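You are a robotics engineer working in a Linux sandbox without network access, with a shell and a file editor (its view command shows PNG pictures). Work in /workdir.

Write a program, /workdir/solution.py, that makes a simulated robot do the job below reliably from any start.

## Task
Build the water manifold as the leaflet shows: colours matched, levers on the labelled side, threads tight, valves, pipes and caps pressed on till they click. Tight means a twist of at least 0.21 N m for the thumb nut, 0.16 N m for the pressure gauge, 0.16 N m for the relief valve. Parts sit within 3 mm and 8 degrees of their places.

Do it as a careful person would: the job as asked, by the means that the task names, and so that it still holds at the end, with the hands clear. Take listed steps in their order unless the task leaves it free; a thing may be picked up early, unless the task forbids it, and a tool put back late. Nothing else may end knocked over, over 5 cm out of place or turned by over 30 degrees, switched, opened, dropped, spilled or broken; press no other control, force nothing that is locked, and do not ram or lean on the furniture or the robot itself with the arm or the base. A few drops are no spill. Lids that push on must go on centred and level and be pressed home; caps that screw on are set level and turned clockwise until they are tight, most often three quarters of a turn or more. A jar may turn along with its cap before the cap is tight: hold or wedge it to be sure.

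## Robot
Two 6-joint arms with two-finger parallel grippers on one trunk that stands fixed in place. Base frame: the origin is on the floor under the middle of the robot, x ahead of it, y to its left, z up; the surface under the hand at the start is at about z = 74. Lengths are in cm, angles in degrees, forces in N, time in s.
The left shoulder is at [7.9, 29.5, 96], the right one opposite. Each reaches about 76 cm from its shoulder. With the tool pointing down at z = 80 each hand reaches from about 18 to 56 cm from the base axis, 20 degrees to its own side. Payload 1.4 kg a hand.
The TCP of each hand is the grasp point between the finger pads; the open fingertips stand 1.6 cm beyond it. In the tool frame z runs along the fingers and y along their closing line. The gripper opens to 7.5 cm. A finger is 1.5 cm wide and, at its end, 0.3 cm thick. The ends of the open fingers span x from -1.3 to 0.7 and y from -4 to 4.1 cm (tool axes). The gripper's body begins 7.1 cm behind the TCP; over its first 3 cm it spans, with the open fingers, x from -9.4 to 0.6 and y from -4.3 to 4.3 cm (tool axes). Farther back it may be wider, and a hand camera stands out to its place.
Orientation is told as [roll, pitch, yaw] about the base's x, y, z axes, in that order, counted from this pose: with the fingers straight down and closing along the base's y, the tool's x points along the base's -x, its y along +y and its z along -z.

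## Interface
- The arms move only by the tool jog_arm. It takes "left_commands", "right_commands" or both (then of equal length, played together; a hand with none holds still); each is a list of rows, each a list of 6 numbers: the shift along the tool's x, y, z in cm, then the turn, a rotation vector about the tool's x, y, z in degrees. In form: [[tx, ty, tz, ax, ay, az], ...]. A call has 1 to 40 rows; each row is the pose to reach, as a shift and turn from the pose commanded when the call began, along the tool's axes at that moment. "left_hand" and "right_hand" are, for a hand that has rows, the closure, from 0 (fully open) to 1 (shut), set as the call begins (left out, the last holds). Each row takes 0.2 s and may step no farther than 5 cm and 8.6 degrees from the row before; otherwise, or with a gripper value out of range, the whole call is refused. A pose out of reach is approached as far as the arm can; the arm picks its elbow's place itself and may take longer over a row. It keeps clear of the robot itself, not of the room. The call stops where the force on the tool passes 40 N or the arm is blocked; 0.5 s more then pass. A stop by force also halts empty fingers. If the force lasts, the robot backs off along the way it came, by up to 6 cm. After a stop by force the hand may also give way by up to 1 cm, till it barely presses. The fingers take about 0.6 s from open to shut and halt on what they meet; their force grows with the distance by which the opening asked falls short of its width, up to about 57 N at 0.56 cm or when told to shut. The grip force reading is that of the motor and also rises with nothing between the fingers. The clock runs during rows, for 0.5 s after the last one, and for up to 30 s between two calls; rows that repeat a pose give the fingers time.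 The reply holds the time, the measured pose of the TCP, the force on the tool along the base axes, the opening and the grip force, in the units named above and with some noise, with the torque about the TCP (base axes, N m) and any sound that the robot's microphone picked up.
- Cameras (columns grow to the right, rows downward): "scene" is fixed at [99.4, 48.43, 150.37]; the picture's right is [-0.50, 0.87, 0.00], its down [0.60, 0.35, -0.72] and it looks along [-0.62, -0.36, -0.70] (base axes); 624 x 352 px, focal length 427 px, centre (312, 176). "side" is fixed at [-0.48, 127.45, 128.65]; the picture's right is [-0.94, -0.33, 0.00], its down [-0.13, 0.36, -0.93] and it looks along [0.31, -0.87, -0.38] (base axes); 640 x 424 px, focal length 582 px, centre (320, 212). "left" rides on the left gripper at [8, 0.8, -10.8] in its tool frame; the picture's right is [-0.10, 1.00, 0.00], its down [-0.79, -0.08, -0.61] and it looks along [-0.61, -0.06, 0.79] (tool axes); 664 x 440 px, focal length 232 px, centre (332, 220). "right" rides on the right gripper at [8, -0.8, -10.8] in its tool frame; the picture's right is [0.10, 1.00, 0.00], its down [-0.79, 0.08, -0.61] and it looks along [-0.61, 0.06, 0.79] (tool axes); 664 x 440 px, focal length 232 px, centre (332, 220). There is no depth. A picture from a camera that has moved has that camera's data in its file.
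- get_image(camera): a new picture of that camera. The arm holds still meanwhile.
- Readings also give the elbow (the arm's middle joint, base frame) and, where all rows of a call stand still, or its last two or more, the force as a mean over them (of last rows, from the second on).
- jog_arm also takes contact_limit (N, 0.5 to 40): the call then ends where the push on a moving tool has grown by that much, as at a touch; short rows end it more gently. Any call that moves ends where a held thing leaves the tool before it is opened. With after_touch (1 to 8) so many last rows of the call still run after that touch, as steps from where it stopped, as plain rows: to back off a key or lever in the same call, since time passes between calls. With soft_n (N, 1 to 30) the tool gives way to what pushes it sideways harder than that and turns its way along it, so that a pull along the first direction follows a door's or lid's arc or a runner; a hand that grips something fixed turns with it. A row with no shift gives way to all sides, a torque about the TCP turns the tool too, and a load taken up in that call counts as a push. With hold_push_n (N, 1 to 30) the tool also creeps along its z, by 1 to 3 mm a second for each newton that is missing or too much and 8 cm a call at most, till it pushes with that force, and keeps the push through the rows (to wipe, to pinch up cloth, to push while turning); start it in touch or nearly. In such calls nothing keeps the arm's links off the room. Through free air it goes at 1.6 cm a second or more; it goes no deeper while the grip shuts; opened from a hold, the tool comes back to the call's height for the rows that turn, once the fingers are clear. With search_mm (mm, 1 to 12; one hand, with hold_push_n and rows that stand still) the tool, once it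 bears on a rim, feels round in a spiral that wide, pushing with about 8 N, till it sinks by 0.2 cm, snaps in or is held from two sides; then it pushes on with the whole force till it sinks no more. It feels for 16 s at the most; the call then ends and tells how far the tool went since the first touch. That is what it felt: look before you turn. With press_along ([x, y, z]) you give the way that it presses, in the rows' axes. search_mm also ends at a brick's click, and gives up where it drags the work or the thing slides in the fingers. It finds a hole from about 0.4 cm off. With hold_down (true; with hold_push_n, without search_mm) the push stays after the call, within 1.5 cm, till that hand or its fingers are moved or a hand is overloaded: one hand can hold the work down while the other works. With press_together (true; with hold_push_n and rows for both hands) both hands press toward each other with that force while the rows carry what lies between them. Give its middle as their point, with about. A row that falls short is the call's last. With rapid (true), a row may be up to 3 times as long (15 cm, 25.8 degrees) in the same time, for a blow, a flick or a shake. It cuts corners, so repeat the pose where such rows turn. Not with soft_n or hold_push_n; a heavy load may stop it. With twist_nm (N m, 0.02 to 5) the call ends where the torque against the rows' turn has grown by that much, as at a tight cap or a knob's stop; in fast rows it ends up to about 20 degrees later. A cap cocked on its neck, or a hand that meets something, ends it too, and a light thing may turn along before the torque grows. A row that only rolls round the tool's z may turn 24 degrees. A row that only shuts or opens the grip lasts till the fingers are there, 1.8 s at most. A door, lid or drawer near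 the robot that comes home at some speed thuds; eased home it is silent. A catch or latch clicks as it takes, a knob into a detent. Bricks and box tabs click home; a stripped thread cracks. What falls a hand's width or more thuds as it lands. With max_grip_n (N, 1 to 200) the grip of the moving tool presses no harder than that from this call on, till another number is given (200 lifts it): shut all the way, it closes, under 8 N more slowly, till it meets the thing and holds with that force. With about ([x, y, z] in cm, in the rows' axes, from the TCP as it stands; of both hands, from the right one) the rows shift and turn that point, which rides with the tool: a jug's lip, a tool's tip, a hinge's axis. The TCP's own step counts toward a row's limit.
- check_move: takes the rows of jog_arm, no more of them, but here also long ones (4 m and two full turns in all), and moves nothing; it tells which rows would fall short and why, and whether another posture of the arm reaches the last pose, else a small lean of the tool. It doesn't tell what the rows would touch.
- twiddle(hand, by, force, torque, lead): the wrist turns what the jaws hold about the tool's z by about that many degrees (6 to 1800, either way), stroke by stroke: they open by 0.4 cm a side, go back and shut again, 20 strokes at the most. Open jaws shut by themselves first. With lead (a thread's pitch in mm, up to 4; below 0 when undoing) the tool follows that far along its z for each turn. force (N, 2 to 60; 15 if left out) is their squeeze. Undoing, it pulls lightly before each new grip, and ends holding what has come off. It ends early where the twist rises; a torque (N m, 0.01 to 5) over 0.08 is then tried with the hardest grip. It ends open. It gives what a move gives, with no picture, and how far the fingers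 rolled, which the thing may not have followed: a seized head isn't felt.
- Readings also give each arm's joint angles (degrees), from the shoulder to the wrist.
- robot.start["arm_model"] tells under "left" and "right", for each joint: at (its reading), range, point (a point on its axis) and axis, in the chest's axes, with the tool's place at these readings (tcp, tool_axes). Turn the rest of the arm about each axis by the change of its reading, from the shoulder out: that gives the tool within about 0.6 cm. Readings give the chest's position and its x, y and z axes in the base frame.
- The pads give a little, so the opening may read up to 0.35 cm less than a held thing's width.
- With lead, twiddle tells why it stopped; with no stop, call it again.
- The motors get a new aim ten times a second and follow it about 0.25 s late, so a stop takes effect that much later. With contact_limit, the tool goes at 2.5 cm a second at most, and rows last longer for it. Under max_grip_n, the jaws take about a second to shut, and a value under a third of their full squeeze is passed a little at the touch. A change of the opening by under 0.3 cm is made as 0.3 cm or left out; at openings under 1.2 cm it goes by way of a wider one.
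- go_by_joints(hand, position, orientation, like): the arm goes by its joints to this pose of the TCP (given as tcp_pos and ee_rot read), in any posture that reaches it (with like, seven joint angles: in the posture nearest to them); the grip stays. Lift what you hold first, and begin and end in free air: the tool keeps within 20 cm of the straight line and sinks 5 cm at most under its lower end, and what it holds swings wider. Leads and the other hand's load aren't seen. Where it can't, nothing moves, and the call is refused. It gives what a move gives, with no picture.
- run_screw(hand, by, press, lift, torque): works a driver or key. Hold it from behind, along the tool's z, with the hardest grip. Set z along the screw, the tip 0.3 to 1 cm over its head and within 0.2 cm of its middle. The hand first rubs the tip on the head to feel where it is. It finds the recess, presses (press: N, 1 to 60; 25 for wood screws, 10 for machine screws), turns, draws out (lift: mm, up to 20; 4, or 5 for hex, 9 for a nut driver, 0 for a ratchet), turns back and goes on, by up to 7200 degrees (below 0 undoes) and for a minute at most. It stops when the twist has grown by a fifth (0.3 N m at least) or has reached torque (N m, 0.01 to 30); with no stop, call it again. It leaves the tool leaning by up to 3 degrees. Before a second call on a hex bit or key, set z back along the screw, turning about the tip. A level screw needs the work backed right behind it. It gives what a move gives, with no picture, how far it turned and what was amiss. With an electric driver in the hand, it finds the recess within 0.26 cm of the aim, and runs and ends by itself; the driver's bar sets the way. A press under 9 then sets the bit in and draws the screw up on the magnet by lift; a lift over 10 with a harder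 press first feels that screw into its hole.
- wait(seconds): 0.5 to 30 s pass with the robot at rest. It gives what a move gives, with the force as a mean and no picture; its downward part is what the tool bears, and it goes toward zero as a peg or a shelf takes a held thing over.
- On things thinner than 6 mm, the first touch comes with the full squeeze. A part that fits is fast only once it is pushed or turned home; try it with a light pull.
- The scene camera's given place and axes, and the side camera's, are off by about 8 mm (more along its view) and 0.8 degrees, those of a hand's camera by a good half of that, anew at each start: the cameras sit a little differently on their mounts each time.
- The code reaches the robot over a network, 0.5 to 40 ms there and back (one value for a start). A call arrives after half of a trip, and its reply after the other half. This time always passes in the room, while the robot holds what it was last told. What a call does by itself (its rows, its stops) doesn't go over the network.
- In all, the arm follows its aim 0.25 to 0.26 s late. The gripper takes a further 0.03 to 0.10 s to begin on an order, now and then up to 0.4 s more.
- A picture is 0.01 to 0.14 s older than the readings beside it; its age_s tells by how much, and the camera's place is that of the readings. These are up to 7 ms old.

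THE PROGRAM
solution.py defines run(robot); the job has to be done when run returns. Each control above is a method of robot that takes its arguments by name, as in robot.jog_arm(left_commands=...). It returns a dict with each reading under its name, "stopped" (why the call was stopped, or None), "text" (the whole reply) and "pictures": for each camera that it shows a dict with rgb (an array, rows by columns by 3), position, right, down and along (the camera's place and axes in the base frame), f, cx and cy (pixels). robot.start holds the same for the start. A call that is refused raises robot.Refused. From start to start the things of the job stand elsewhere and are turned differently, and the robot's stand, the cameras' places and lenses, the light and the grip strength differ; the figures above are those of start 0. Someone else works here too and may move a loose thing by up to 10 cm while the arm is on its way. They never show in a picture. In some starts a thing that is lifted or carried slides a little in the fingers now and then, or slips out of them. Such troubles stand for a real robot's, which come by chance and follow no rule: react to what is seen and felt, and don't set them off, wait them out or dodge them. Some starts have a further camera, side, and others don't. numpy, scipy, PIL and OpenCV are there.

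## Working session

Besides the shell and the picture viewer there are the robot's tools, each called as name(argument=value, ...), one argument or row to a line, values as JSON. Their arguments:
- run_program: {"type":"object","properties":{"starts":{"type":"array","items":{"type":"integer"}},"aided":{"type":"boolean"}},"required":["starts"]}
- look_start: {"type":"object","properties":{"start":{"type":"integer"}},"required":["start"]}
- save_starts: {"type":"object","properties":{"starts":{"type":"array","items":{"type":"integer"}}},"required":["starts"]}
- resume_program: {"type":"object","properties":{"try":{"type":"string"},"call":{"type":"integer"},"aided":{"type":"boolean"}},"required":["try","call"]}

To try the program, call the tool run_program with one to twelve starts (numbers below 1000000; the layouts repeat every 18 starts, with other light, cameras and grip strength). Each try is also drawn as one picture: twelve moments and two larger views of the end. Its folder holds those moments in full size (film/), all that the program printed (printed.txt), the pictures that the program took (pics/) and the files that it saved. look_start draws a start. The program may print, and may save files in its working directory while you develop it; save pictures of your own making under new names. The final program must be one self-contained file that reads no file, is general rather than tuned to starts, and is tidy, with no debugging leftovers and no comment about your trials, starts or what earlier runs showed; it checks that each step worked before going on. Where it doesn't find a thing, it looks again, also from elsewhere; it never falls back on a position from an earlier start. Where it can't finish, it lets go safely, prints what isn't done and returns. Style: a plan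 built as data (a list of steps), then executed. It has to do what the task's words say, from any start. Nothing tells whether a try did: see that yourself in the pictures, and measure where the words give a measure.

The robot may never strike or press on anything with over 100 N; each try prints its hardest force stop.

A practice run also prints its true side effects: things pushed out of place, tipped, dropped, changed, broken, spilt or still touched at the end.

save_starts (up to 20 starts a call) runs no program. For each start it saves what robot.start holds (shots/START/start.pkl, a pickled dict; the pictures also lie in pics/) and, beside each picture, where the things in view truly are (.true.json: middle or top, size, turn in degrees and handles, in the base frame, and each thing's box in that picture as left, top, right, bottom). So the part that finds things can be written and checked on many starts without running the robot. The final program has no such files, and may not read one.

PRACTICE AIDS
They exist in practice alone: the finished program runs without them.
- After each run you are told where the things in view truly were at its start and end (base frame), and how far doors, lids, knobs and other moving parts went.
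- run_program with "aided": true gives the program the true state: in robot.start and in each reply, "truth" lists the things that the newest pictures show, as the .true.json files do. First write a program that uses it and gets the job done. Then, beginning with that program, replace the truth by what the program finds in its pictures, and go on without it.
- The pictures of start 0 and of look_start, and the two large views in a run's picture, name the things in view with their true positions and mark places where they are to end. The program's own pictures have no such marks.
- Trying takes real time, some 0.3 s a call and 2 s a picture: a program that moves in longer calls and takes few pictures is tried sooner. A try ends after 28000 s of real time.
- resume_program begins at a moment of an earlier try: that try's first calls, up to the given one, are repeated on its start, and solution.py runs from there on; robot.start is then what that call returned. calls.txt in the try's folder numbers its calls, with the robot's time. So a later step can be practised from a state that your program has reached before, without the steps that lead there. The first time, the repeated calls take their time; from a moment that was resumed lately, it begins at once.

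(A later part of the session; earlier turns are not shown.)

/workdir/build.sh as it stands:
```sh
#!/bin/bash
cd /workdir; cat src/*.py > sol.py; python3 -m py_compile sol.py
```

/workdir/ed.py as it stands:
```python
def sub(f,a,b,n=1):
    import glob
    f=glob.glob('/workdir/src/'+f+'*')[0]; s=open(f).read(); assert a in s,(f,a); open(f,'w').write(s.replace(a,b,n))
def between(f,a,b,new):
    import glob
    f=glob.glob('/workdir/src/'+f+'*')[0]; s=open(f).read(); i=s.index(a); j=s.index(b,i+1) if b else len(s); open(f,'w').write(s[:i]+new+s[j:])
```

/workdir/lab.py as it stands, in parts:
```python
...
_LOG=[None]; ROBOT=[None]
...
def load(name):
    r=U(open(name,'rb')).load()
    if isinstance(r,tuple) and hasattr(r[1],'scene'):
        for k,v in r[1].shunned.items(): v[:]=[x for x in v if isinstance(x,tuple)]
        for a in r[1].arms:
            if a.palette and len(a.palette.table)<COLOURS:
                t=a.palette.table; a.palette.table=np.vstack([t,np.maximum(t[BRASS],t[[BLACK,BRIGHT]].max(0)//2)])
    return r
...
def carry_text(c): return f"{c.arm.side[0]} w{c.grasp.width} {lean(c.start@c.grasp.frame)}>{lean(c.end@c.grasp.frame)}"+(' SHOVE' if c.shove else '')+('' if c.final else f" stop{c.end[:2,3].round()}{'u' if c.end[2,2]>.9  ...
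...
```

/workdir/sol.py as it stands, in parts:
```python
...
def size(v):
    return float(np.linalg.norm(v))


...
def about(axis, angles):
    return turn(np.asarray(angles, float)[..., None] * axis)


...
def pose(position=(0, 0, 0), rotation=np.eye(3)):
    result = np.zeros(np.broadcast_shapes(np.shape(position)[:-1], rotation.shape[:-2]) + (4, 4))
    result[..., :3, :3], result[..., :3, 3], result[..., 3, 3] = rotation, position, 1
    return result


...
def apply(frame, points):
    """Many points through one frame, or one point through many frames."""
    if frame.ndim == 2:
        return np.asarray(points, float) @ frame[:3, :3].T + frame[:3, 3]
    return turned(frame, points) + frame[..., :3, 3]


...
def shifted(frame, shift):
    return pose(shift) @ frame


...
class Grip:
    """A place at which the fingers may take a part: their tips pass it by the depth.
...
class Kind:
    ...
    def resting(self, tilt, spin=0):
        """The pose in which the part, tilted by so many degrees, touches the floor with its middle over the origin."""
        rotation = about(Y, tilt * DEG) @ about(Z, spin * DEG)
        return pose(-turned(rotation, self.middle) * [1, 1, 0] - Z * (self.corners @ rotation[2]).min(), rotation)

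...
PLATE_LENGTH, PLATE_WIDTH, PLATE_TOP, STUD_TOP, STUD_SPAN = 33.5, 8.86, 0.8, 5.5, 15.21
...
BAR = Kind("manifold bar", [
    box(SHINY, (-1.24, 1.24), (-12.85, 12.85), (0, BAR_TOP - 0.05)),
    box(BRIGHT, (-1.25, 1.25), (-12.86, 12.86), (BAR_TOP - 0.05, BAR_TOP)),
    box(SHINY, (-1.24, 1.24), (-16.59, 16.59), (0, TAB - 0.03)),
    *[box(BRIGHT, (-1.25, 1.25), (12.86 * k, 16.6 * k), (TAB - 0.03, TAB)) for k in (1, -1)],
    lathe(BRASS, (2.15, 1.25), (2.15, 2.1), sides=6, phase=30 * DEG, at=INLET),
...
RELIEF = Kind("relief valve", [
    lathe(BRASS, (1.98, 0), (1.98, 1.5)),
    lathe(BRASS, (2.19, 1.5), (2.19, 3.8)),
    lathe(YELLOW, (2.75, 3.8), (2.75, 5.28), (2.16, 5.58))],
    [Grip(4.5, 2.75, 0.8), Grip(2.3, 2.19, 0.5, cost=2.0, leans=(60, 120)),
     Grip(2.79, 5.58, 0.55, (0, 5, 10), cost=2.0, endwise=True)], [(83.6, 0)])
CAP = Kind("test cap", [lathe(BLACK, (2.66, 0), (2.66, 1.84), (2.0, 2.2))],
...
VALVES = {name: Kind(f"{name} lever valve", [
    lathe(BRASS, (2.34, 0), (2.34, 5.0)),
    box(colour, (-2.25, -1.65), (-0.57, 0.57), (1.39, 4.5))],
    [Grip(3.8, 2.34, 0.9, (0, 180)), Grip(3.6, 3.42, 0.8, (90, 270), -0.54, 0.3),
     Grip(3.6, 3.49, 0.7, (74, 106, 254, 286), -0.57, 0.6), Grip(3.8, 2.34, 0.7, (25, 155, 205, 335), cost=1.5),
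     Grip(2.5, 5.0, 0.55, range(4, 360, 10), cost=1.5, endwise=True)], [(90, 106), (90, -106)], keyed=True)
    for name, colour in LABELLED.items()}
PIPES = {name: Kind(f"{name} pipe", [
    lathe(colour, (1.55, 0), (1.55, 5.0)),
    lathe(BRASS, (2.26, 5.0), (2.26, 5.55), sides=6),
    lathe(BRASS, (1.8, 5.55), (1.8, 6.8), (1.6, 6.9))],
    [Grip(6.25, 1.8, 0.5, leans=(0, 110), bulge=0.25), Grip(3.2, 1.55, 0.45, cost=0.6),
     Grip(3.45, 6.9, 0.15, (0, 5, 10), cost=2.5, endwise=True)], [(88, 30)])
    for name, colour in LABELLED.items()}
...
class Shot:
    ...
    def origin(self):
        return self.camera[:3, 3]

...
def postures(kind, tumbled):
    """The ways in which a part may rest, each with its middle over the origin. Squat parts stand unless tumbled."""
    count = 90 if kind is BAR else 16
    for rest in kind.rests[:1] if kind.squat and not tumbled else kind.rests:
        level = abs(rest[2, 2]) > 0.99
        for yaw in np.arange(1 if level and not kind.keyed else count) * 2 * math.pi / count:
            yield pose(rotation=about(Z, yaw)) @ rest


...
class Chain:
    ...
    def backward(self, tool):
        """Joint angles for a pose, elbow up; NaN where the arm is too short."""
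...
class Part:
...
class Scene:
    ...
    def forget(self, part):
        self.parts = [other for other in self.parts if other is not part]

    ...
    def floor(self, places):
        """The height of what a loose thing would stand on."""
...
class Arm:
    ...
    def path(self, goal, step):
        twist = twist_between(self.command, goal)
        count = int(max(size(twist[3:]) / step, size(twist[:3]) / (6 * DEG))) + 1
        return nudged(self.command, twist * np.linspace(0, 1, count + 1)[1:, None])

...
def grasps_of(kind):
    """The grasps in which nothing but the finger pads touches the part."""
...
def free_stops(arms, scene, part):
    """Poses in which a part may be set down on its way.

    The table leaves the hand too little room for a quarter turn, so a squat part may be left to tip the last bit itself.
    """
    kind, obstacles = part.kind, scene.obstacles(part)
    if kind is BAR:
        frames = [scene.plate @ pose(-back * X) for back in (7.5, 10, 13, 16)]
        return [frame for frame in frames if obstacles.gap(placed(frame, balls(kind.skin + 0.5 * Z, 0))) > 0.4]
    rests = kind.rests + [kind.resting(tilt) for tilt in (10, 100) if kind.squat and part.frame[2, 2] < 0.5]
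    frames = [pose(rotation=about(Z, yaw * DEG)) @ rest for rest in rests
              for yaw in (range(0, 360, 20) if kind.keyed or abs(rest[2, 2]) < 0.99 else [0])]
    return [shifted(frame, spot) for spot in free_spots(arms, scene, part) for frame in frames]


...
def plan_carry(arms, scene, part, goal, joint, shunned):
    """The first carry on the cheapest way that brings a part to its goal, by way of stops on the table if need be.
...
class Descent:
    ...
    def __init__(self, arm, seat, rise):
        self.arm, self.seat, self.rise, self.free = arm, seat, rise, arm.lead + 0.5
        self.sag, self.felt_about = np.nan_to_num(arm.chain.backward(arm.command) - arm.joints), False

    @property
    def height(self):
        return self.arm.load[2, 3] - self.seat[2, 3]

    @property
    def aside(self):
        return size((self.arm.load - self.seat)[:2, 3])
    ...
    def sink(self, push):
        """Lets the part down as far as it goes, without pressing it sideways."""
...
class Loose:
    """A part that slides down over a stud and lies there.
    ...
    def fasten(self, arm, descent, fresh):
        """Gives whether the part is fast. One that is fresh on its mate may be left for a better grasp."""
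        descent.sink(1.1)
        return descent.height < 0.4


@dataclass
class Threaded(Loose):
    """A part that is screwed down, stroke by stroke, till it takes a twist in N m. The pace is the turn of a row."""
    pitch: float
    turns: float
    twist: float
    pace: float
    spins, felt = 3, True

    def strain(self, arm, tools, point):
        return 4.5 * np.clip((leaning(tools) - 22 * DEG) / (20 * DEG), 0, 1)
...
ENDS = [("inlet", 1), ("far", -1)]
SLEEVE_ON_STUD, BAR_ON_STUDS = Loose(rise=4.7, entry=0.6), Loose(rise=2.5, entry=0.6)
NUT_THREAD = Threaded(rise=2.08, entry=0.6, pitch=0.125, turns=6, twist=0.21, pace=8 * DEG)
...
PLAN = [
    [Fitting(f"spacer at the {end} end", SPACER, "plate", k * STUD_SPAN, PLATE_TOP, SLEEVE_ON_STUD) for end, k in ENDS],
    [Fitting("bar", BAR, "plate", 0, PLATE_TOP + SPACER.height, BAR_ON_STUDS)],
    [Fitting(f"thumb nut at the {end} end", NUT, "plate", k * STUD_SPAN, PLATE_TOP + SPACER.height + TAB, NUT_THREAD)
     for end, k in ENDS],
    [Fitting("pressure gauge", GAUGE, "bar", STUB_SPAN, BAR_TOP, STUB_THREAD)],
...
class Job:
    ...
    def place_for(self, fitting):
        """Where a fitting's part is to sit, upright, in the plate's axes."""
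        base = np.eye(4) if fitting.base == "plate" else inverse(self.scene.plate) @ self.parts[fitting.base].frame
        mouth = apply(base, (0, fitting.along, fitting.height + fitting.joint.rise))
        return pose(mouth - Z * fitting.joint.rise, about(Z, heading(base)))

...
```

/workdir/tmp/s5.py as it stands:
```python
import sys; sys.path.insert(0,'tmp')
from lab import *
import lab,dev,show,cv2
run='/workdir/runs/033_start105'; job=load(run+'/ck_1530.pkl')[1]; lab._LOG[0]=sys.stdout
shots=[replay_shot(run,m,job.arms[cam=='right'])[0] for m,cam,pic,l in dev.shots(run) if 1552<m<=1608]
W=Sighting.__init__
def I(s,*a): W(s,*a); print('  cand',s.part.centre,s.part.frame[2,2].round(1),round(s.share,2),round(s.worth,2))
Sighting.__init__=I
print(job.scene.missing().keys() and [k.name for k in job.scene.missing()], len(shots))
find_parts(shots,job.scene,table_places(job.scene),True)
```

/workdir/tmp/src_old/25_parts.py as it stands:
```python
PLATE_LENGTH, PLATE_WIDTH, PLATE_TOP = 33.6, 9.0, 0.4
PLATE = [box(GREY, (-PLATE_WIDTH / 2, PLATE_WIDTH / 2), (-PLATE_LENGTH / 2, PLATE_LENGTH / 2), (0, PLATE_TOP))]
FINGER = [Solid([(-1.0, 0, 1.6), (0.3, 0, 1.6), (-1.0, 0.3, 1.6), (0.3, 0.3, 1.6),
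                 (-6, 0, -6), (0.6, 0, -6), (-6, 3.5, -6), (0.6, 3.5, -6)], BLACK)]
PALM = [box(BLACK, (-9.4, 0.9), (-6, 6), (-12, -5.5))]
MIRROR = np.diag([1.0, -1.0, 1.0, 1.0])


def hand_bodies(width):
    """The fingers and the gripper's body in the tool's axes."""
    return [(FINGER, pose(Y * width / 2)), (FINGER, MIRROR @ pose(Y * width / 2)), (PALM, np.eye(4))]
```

```bash
cd /workdir; ./py - <<'E'
from ed import *
sub('25','''     Grip(2.79, 5.58, 0.55, (0, 5, 10), cost=2.0, endwise=True)], [(83.6, 0)])''','''     Grip(1.0, 1.98, 0.5, cost=2.0, leans=(125, 180), bulge=0.12),
     Grip(2.79, 5.58, 0.55, (0, 5, 10), cost=2.0, endwise=True)], [(83.6, 0), (180, 0)])''')
sub('25','''     Grip(2.5, 5.0, 0.55, range(4, 360, 10), cost=1.5, endwise=True)], [(90, 106), (90, -106)], keyed=True)''','''     Grip(1.2, 2.34, 0.9, (0, 180), cost=0.5, leans=(120, 180)),
     Grip(2.5, 5.0, 0.55, range(4, 360, 10), cost=1.5, endwise=True)], [(90, 106), (90, -106), (180, 0)], keyed=True)''')
sub('25','''     Grip(3.45, 6.9, 0.15, (0, 5, 10), cost=2.5, endwise=True)], [(88, 30)])''','''     Grip(1.5, 1.55, 0.45, cost=1.0, leans=(115, 180)),
     Grip(3.45, 6.9, 0.15, (0, 5, 10), cost=2.5, endwise=True)], [(88, 30), (180, 0)])''')
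sub('35','''    """The ways in which a part may rest, each with its middle over the origin. Squat parts stand unless tumbled."""
    count = 90 if kind is BAR else 16
    for rest in kind.rests[:1] if kind.squat and not tumbled else kind.rests:
''','''    """The ways in which a part may rest, each with its middle over the origin.

    Unless they have tumbled, squat parts stand and no part is upside down.
    """
    count = 90 if kind is BAR else 16
    for rest in [rest for rest in kind.rests if tumbled or rest[2, 2] > (0.99 if kind.squat else -0.5)]:
''')
sub('70','''    rests = kind.rests + [kind.resting(tilt) for tilt in (10, 100) if kind.squat and part.frame[2, 2] < 0.5]
''','''    rests = [rest for rest in kind.rests if rest[2, 2] > -0.5]
    rests += [kind.resting(tilt) for tilt in (10, 100) if kind.squat and part.frame[2, 2] < 0.5]
''')
sub('80','''        self.sag, self.felt_about = np.nan_to_num(arm.chain.backward(arm.command) - arm.joints), False

    @property
    def height(self):
        return self.arm.load[2, 3] - self.seat[2, 3]
''','''        self.sag, self.felt_about = np.nan_to_num(arm.chain.backward(arm.command) - arm.joints), False
        self.holes = np.outer([-1, 1], Y) * (STUD_SPAN if arm.held.kind is BAR else 0)

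    @property
    def height(self):
        """How far the part is above its seat; of the bar, its higher end."""
        return apply(self.arm.load - self.seat, self.holes)[:, 2].max()
''')
sub('85','''        descent.sink(1.1)
        return descent.height < 0.4

''','''        descent.sink(1.1)
        return descent.height < 0.4


@dataclass
class Bridging(Loose):
    """A part that goes over two studs at once, so that neither end may stay up."""
    felt, proud = True, 1.2

    def fasten(self, arm, descent, fresh):
        descent.sink(1.1)
        return descent.height < self.proud

''')
sub('90','Loose(rise=4.7, entry=0.6), Loose(rise=2.5, entry=0.6)','Loose(rise=4.7, entry=0.6), Bridging(rise=2.5, entry=0.55)')
E
grep -n "def apply" -A4 src/10*; ./build.sh; ./py tmp/s5.py | tail -8; cat > tmp/s6.py <<'E'
import sys; sys.path.insert(0,'tmp')
from lab import *
import lab
run='/workdir/runs/033_start105'; lab._LOG[0]=sys.stdout
for kind,f in [(PIPES['red'],PLAN[7][1]),(VALVES['red'],PLAN[5][1]),(RELIEF,PLAN[4][0])]:
  print(kind.name,len(grasps_of(kind)))
  for at in [(27.3,-6.3),(35,-45),(38,40)]:
    job=load(run+('/ck_1530.pkl' if kind is PIPES['red'] else '/'+[c for c in sorted(os.listdir(run),key=lambda c:(len(c),c)) if c.startswith('ck_')][7]))[1]; sc=job.scene
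    for q in sc.parts:
        if q.kind is kind: sc.forget(q)
    P_=np.array([[*at,0.]]); p=Part(kind,shifted(pose(rotation=about(Z,1.0))@kind.resting(180),[*at,sc.floor(P_)[0]])); sc.parts=[q for q in sc.parts if q.mounted or size(q.centre-p.centre)>4.5]+[p]
    out=[]; t=time.time()
    for _ in range(6):
        try: c=plan_carry(job.arms,sc,p,sc.plate@job.place_for(f),f.joint,[])
        except Trouble as e: out.append(str(e)); break
        out.append(carry_text(c)); c.part.frame=c.end
        if c.final: break
    print('  ',at,out,round(time.time()-t))
E
./py tmp/s6.py
```

```text
89:def apply(frame, points):
90-    """Many points through one frame, or one point through many frames."""
91-    if frame.ndim == 2:
92-        return np.asarray(points, float) @ frame[:3, :3].T + frame[:3, 3]
93-    return turned(frame, points) + frame[..., :3, 3]
  cand [42.51 46.34 74.92] 0.0 -0.44 0.0
  cand [49.25 36.9  77.85] 1.0 -0.02 0.0
  cand [50.69 38.04 77.85] 1.0 -0.07 0.0
  cand [50.48 40.82 77.85] 1.0 -0.31 0.0
  cand [55.52 51.7  74.92] 0.0 -0.26 0.0
  cand [54.99 50.33 74.92] 0.0 -0.37 0.0
  cand [56.6  54.41 74.92] 0.0 -0.47 0.0
[0]   found red pipe [27.26 -5.87 77.6 ] -1.0 0.54 0.76
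red pipe 108
   (27.3, -6.3) ['r w1.55 45>-47 stop[29. -4.]', 'l w1.8 -43>45 stop[38. 31.]u', 'l w1.8 -20>-20'] 5
   (35, -45) ['r w1.55 50>-42 stop[ 28. -10.]', 'l w1.8 -43>45 stop[38. 31.]u', 'l w1.8 -20>-20'] 4
   (38, 40) ['l w1.55 45>-47 stop[29. -3.]', 'r w1.8 -43>45 stop[28. -6.]u', 'l w1.8 -20>-20'] 4
red lever valve 688
[0]   plan failed: start [33 24] goal [80 70] stops 432 checked 0
[0]   plan failed: start [ 0 31] goal [80 70] stops 432 checked 11
[0]   plan failed: start [43 25] goal [80 70] stops 432 checked 0
[0]   plan failed: start [ 0 31] goal [80 70] stops 432 checked 11
[0]   plan failed: start [43 25] goal [80 70] stops 432 checked 0
[0]   plan failed: start [ 0 31] goal [80 70] stops 432 checked 11
   (27.3, -6.3) ['r w2.34 0>0 stop[ 40. -34.]', 'r w2.34 0>0 stop[28. -6.]', 'r w2.34 0>0 stop[ 40. -34.]', 'r w2.34 0>0 stop[28. -6.]', 'r w2.34 0>0 stop[ 40. -34.]', 'r w2.34 0>0 stop[28. -6.]'] 29
[0]   plan failed: start [ 0 54] goal [80 70] stops 432 checked 0
[0]   plan failed: start [43 25] goal [80 70] stops 432 checked 0
[0]   plan failed: start [ 0 31] goal [80 70] stops 432 checked 11
[0]   plan failed: start [43 25] goal [80 70] stops 432 checked 0
[0]   plan failed: start [ 0 31] goal [80 70] stops 432 checked 11
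[0]   plan failed: start [43 25] goal [80 70] stops 432 checked 0
   (35, -45) ['r w2.34 5>5 stop[28. -6.]', 'r w2.34 0>0 stop[ 40. -34.]', 'r w2.34 0>0 stop[28. -6.]', 'r w2.34 0>0 stop[ 40. -34.]', 'r w2.34 0>0 stop[28. -6.]', 'r w2.34 0>0 stop[ 40. -34.]'] 29
[0]   plan failed: start [32  0] goal [80 70] stops 432 checked 6
[0]   plan failed: start [33  0] goal [80 70] stops 432 checked 11
[0]   plan failed: start [24 41] goal [80 70] stops 432 checked 0
[0]   plan failed: start [33  0] goal [80 70] stops 432 checked 11
[0]   plan failed: start [24 41] goal [80 70] stops 432 checked 0
[0]   plan failed: start [33  0] goal [80 70] stops 432 checked 11
   (38, 40) ['l w2.34 0>0 stop[38. 31.]', 'l w2.34 0>0 stop[30.  9.]', 'l w2.34 0>0 stop[38. 31.]', 'l w2.34 0>0 stop[30.  9.]', 'l w2.34 0>0 stop[38. 31.]', 'l w2.34 0>0 stop[30.  9.]'] 29
relief valve 102
   (27.3, -6.3) ['r w1.98 55>-41 stop[30. -3.]', 'l w2.75 -39>45 stop[30.  9.]u', 'r w2.75 -10>-10'] 4
   (35, -45) ['r w1.98 50>-46 stop[31.  6.]', 'l w2.75 -39>45 stop[30.  9.]u', 'r w2.75 -10>-10'] 4
   (38, 40) ['l w1.98 50>-46 stop[29. -4.]', 'r w2.75 -39>45 stop[ 34. -10.]u', 'r w2.75 -10>-10'] 4
```

```bash
cd /workdir && ls && wc -l src/*.py && cat tmp/s6.py && cat drops.txt
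```

```text
__pycache__
ba.py
ba2.py
build.sh
colours.py
data.py
dev.py
drops.txt
ed.py
em.py
em2.py
final.py
geo.py
kin.py
lab.py
lagdata.py
lg
mk.py
pics
py
rec.py
recal.py
resume.txt
runs
shots
show.py
sol.py
solution.py
src
start0
tmp
unpack.py
zs.py
   132 src/10_geometry.py
    69 src/20_solids.py
   187 src/25_parts.py
    33 src/27_colours.py
   224 src/30_vision.py
   278 src/35_detect.py
   150 src/40_arm.py
   115 src/45_scene.py
   264 src/50_motion.py
   246 src/60_world.py
   286 src/70_plan.py
   355 src/80_skills.py
   199 src/85_joints.py
   297 src/90_job.py
  2835 total
import sys; sys.path.insert(0,'tmp')
from lab import *
import lab
run='/workdir/runs/033_start105'; lab._LOG[0]=sys.stdout
for kind,f in [(PIPES['red'],PLAN[7][1]),(VALVES['red'],PLAN[5][1]),(RELIEF,PLAN[4][0])]:
  print(kind.name,len(grasps_of(kind)))
  for at in [(27.3,-6.3),(35,-45),(38,40)]:
    job=load(run+('/ck_1530.pkl' if kind is PIPES['red'] else '/'+[c for c in sorted(os.listdir(run),key=lambda c:(len(c),c)) if c.startswith('ck_')][7]))[1]; sc=job.scene
    for q in sc.parts:
        if q.kind is kind: sc.forget(q)
    P_=np.array([[*at,0.]]); p=Part(kind,shifted(pose(rotation=about(Z,1.0))@kind.resting(180),[*at,sc.floor(P_)[0]])); sc.parts=[q for q in sc.parts if q.mounted or size(q.centre-p.centre)>4.5]+[p]
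    out=[]; t=time.time()
    for _ in range(6):
        try: c=plan_carry(job.arms,sc,p,sc.plate@job.place_for(f),f.joint,[])
        except Trouble as e: out.append(str(e)); break
        out.append(carry_text(c)); c.part.frame=c.end
        if c.final: break
    print('  ',at,out,round(time.time()-t))
```

```bash
cd /workdir && cat src/25_parts.py
```

```text
# ---------------------------------------------------------------- the things of the job and the hand

@dataclass
class Grip:
    """A place at which the fingers may take a part: their tips pass it by the depth.

    Turns are directions of the closing line in degrees, and the offset moves the place along it.
    Leans are the least and the greatest angle, in degrees, by which the fingers may point away from the part's foot.
    An endwise grip closes along the part's axis; its turns are the directions from which the fingers come.
    What stands out beside the place by no more than the bulge may come between the fingers.
    """
    height: float
    width: float
    depth: float
    turns: tuple = (0,)
    offset: float = 0.0
    cost: float = 0.0
    leans: tuple = (0, 140)
    endwise: bool = False
    bulge: float = 0.06


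@dataclass(eq=False)
class Kind:
    """A sort of part. Its z axis points up once it is fitted, and its origin is the middle of its foot."""
    name: str
    solids: list
    grips: list = ()
    rests: list = ()
    keyed: bool = False

    def __post_init__(self):
        self.corners = np.vstack([solid.corners for solid in self.solids])
        self.height = self.corners[:, 2].max()
        self.middle, self.squat = Z * self.height / 2, self.height < 4.5
        self.reach = np.linalg.norm(self.corners - self.middle, axis=1).max()
        self.skin = np.vstack([solid.skin(max(0.6, self.reach / 20)) for solid in self.solids])
        self.rests = [self.resting(*angles) for angles in [(0, 0), *self.rests]]
        self.faces = {}

    def resting(self, tilt, spin=0):
        """The pose in which the part, tilted by so many degrees, touches the floor with its middle over the origin."""
        rotation = about(Y, tilt * DEG) @ about(Z, spin * DEG)
        return pose(-turned(rotation, self.middle) * [1, 1, 0] - Z * (self.corners @ rotation[2]).min(), rotation)

    def propped(self, frame):
        """Whether the part could keep this pose only by leaning on something."""
        ups = np.array([rest[2, :3] for rest in self.rests])
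        apart = angle_between(ups, frame[2, :3]) if self.keyed else angle_between(ups, Z) - angle_between(frame[2, :3], Z)
        return abs(apart).min() > 7 * DEG

    def face(self, direction):
        """Points that stand for the part as seen along a direction, with their colours, and points just around it."""
        key = tuple(np.round(direction * 8).astype(int))
        if key not in self.faces:
            along = unit(np.array(key, float))
            axes = np.linalg.svd(along[None])[2][1:]
            cell = min(math.sqrt(ConvexHull(self.skin @ axes.T).volume / 90), 0.6)
            ticks = cell * np.arange(-int(self.reach / cell) - 2, int(self.reach / cell) + 3)
            points = self.middle + np.c_[tuple(combinations(ticks, ticks))] @ axes
            eye = self.middle - 300 * along
            depth, colour = cast([(self.solids, np.eye(4))], eye, unit(points - eye))
            hit = np.isfinite(depth)
            apart, (rows, columns) = ndimage.distance_transform_edt(~hit.reshape(len(ticks), -1), return_indices=True)
            ring, nearest = (apart.ravel() > 1) & (apart.ravel() <= 2), (rows * len(ticks) + columns).ravel()
            points = eye + unit(points - eye) * depth[nearest, None]
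            inner, ring = hit & (colour != SHINY), np.flatnonzero(ring & (colour[nearest] != SHINY))[::2]
            points[inner] -= 0.08 * unit((points[inner] - self.middle) @ axes.T @ axes)
            colours = np.r_[np.where(colour == BRASS, POLISHED, colour)[inner], colour[nearest[ring]]]
            self.faces[key] = np.vstack([points[inner], points[ring]]), colours, inner.sum(), inner.sum() * cell ** 2
        return self.faces[key]


PLATE_LENGTH, PLATE_WIDTH, PLATE_TOP, STUD_TOP, STUD_SPAN = 33.5, 8.86, 0.8, 5.5, 15.21
TAB, BAR_TOP, PORT_TOP, STUB_TOP, STUB_SPAN = 0.42, 2.8, 4.3, 4.0, 11.28
PORTS = np.array([1.5, 0.5, -0.5, -1.5]) * 4.505
LABELLED = {"blue": BLUE, "red": RED, "white": WHITE, "green": GREEN}

PLATE = [box(GREY, (-PLATE_WIDTH / 2, PLATE_WIDTH / 2), (-PLATE_LENGTH / 2, PLATE_LENGTH / 2),
             (PLATE_TOP - 0.1, PLATE_TOP))]
STUDS = [lathe(SHINY, (0.78, PLATE_TOP), (0.78, STUD_TOP), sides=12, at=pose(Y * y)) for y in (STUD_SPAN, -STUD_SPAN)]
INLET = pose((0, 11.3, 1.3), about(Y, -90 * DEG))

BAR = Kind("manifold bar", [
    box(SHINY, (-1.24, 1.24), (-12.85, 12.85), (0, BAR_TOP - 0.05)),
    box(BRIGHT, (-1.25, 1.25), (-12.86, 12.86), (BAR_TOP - 0.05, BAR_TOP)),
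    box(SHINY, (-1.24, 1.24), (-16.59, 16.59), (0, TAB - 0.03)),
    *[box(BRIGHT, (-1.25, 1.25), (12.86 * k, 16.6 * k), (TAB - 0.03, TAB)) for k in (1, -1)],
    lathe(BRASS, (2.15, 1.25), (2.15, 2.1), sides=6, phase=30 * DEG, at=INLET),
    lathe(BRASS, (1.72, 2.1), (1.72, 3.68), (1.52, 3.78), at=INLET),
    *[lathe(BRASS, (1.08, BAR_TOP), (1.08, STUB_TOP - 0.08), (0.92, STUB_TOP), at=pose(Y * y))
      for y in (STUB_SPAN, -STUB_SPAN)],
    *[lathe(COPPER, (1.47, BAR_TOP), (1.47, PORT_TOP - 0.08), (1.31, PORT_TOP), at=pose(Y * y)) for y in PORTS]],
    [Grip(3.7, 5.97, 0.65, (0, 180), leans=(0, 30)), Grip(3.9, 5.97, 0.6, (0, 180), cost=0.5, leans=(20, 30))], keyed=True)
SPACER = Kind("spacer sleeve", [lathe(BLACK, (2.17, 0), (2.17, 2.2))], [Grip(1.3, 2.17, 0.7)], [(90, 0)])
NUT = Kind("thumb nut", [lathe(BRASS, (2.76, 0.58), (2.76, 1.6), sides=12), lathe(BRASS, (1.6, 0), (1.6, 0.58))],
           [Grip(1.2, 2.72, 0.45, leans=(0, 125)), Grip(0.68, 2.72, 0.35, leans=(130, 180))],
           [(180, 0), (90, 0), (46, 0)])
GAUGE = Kind("pressure gauge", [
    lathe(BLACK, (4.25, 2.4), (4.55, 2.55), (4.55, 4.1), (4.35, 4.4), sides=32),
    lathe(BRIGHT, (4.07, 4.3), (4.07, 4.42), sides=32),
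    lathe(BRASS, (2.08, 0), (2.08, 2.4), sides=6)],
    [Grip(3.4, 4.55, 0.9, leans=(0, 115)), Grip(2.95, 4.55, 0.6, leans=(120, 180))], [(180, 0), (90, 0), (63, 0)])
RELIEF = Kind("relief valve", [
    lathe(BRASS, (1.98, 0), (1.98, 1.5)),
    lathe(BRASS, (2.19, 1.5), (2.19, 3.8)),
    lathe(YELLOW, (2.75, 3.8), (2.75, 5.28), (2.16, 5.58))],
    [Grip(4.5, 2.75, 0.8), Grip(2.3, 2.19, 0.5, cost=2.0, leans=(60, 120)),
     Grip(1.0, 1.98, 0.5, cost=2.0, leans=(125, 180), bulge=0.12),
     Grip(2.79, 5.58, 0.55, (0, 5, 10), cost=2.0, endwise=True)], [(83.6, 0), (180, 0)])
CAP = Kind("test cap", [lathe(BLACK, (2.66, 0), (2.66, 1.84), (2.0, 2.2))],
           [Grip(1.1, 2.66, 0.65, leans=(0, 180))], [(90, 0), (180, 0)])
VALVES = {name: Kind(f"{name} lever valve", [
    lathe(BRASS, (2.34, 0), (2.34, 5.0)),
    box(colour, (-2.25, -1.65), (-0.57, 0.57), (1.39, 4.5))],
    [Grip(3.8, 2.34, 0.9, (0, 180)), Grip(3.6, 3.42, 0.8, (90, 270), -0.54, 0.3),
     Grip(3.6, 3.49, 0.7, (74, 106, 254, 286), -0.57, 0.6), Grip(3.8, 2.34, 0.7, (25, 155, 205, 335), cost=1.5),
     Grip(1.2, 2.34, 0.9, (0, 180), cost=0.5, leans=(120, 180)),
     Grip(2.5, 5.0, 0.55, range(4, 360, 10), cost=1.5, endwise=True)], [(90, 106), (90, -106), (180, 0)], keyed=True)
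    for name, colour in LABELLED.items()}
PIPES = {name: Kind(f"{name} pipe", [
    lathe(colour, (1.55, 0), (1.55, 5.0)),
    lathe(BRASS, (2.26, 5.0), (2.26, 5.55), sides=6),
    lathe(BRASS, (1.8, 5.55), (1.8, 6.8), (1.6, 6.9))],
    [Grip(6.25, 1.8, 0.5, leans=(0, 110), bulge=0.25), Grip(3.2, 1.55, 0.45, cost=0.6),
     Grip(1.5, 1.55, 0.45, cost=1.0, leans=(115, 180)),
     Grip(3.45, 6.9, 0.15, (0, 5, 10), cost=2.5, endwise=True)], [(88, 30), (180, 0)])
    for name, colour in LABELLED.items()}
LEVERS = {kind: Kind("lever", [Solid(kind.solids[0].corners, SHINY), kind.solids[1]]) for kind in VALVES.values()}
STOCK = {BAR: 1, SPACER: 2, NUT: 2, GAUGE: 1, RELIEF: 1, CAP: 4,
         **{kind: 1 for kind in [*VALVES.values(), *PIPES.values()]}}

TRAY_LENGTH, TRAY_WIDTH, TRAY_FLOOR, TRAY_RIM = 28.0, 25.0, 0.4, 1.25
TRAY = [box(WOOD, (-14, 14), (-12.5, 12.5), (0, TRAY_FLOOR)),
        *[box(WOOD, (13.6 * k, 14 * k), (-12.5, 12.5), (0, TRAY_RIM)) for k in (1, -1)],
        *[box(WOOD, (-14, 14), (12.1 * k, 12.5 * k), (0, TRAY_RIM)) for k in (1, -1)]]
PEG_ROWS = {1: [(8.0, 2.83, 1.4, 1.7), (8.0, 8.5, 1.4, 1.7), (-0.9, 6.0, 0.85, 1.6), (-8.5, 6.0, 0.85, 1.6)],
            -1: [(8.5, 2.8, 1.15, 2.2), (8.5, 8.4, 1.15, 2.2), (-8.0, 5.1, 1.25, 1.3)]}
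PEGS = {side: [lathe(WOOD, (width, 0), (width, height), sides=10, at=pose((x, y * k, 0)))
               for x, y, width, height in rows for k in (1, -1)] for side, rows in PEG_ROWS.items()}
BEAM_FRONT = 16.3
TRUNK = [box(BLACK, (-8, BEAM_FRONT), (-42.5, 42.5), (78, 85.9)), box(BLACK, (-8, 1), (-4, 4), (85, 150)),
         *[lathe(BLACK, (11, 85), (11, 102), sides=10, at=pose((6, y, 0))) for y in (30, -30)]]
# The room round its own body that the robot keeps the hands out of, as the motors tell their poses.
KEPT_OUT = [box(BLACK, (-8, BEAM_FRONT + 0.6), (-43.5, 43.5), (78, 86.5)),
            *[lathe(BLACK, (13, 85), (13, 104), sides=16, at=pose((6, y, 0))) for y in (30, -30)]]
LEAFLET_WIDTH, LEAFLET_HEIGHT, LEAFLET_SLOPE = 42.6, 27.0, 0.5
UNSEEN = [box(WOOD, (0, 90), (-80, 80), (TABLE, TABLE + 7))]

OPEN, FINGERTIP, PAD_MIDDLE = 7.5, 1.62, -0.25


def finger(front, backs):
    """A finger's pieces from its tip on, given where its front edge is and where its back edge is at each cut."""
    cuts = list(zip((FINGERTIP, -1.12, -3.8, -5.2, -6.4), backs, (0.25, 0.75, 1.85, 2.5, 3.0), (0.25, 0.4, 0.8, 1.2, 1.5)))
    return [Solid([corner for z, back, front_y, back_y in pair
                   for corner in [(front, 0, z), (front, front_y, z), (back, 0, z), (back, back_y, z)]], BLACK)
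            for pair in zip(cuts, cuts[1:])]


FINGER = finger(0.55, (-0.56, -2.98, -6.0, -9.4, -9.4))
FINGER_ROOM = finger(0.65, (-0.72, -4.0, -7.3, -9.4, -9.4))
PALM = [box(BLACK, (-9.4, 0.7), (-4.8, 4.8), (-9.0, -6.4))]
MIRROR = np.diag([1.0, -1.0, 1.0, 1.0])


def hand_bodies(width):
    """The fingers and the gripper's body in the tool's axes."""
    return [(FINGER, pose(Y * width / 2)), (FINGER, MIRROR @ pose(Y * width / 2)), (PALM, np.eye(4))]


def balls(points, radius):
    return np.c_[points, np.full(len(points), radius)]


FINGER_BALLS = np.vstack([balls(solid.skin(spacing), radius) for solid, spacing, radius
                          in zip(FINGER_ROOM, (0.45, 0.8, 1.2, 1.2), (0.0, 0.15, 0.3, 0.3))])
BODY_BALLS = np.vstack([balls(PALM[0].skin(1.6), 0.5), balls([(-4.4, 0, z) for z in (-11, -14, -17)], 3.8),
                        balls([(x, 0, -11.7) for x in (0, 2, 4, 6)], 1.5), balls([(8.7, 0, -11.6)], 3.0)])


def hand_balls(width):
    """Balls that cover the hand, as rows of place and radius in the tool's axes."""
    finger = FINGER_BALLS + [0, width / 2, 0, 0]
    return np.vstack([finger, finger * [1, -1, 1, 1], BODY_BALLS])
```

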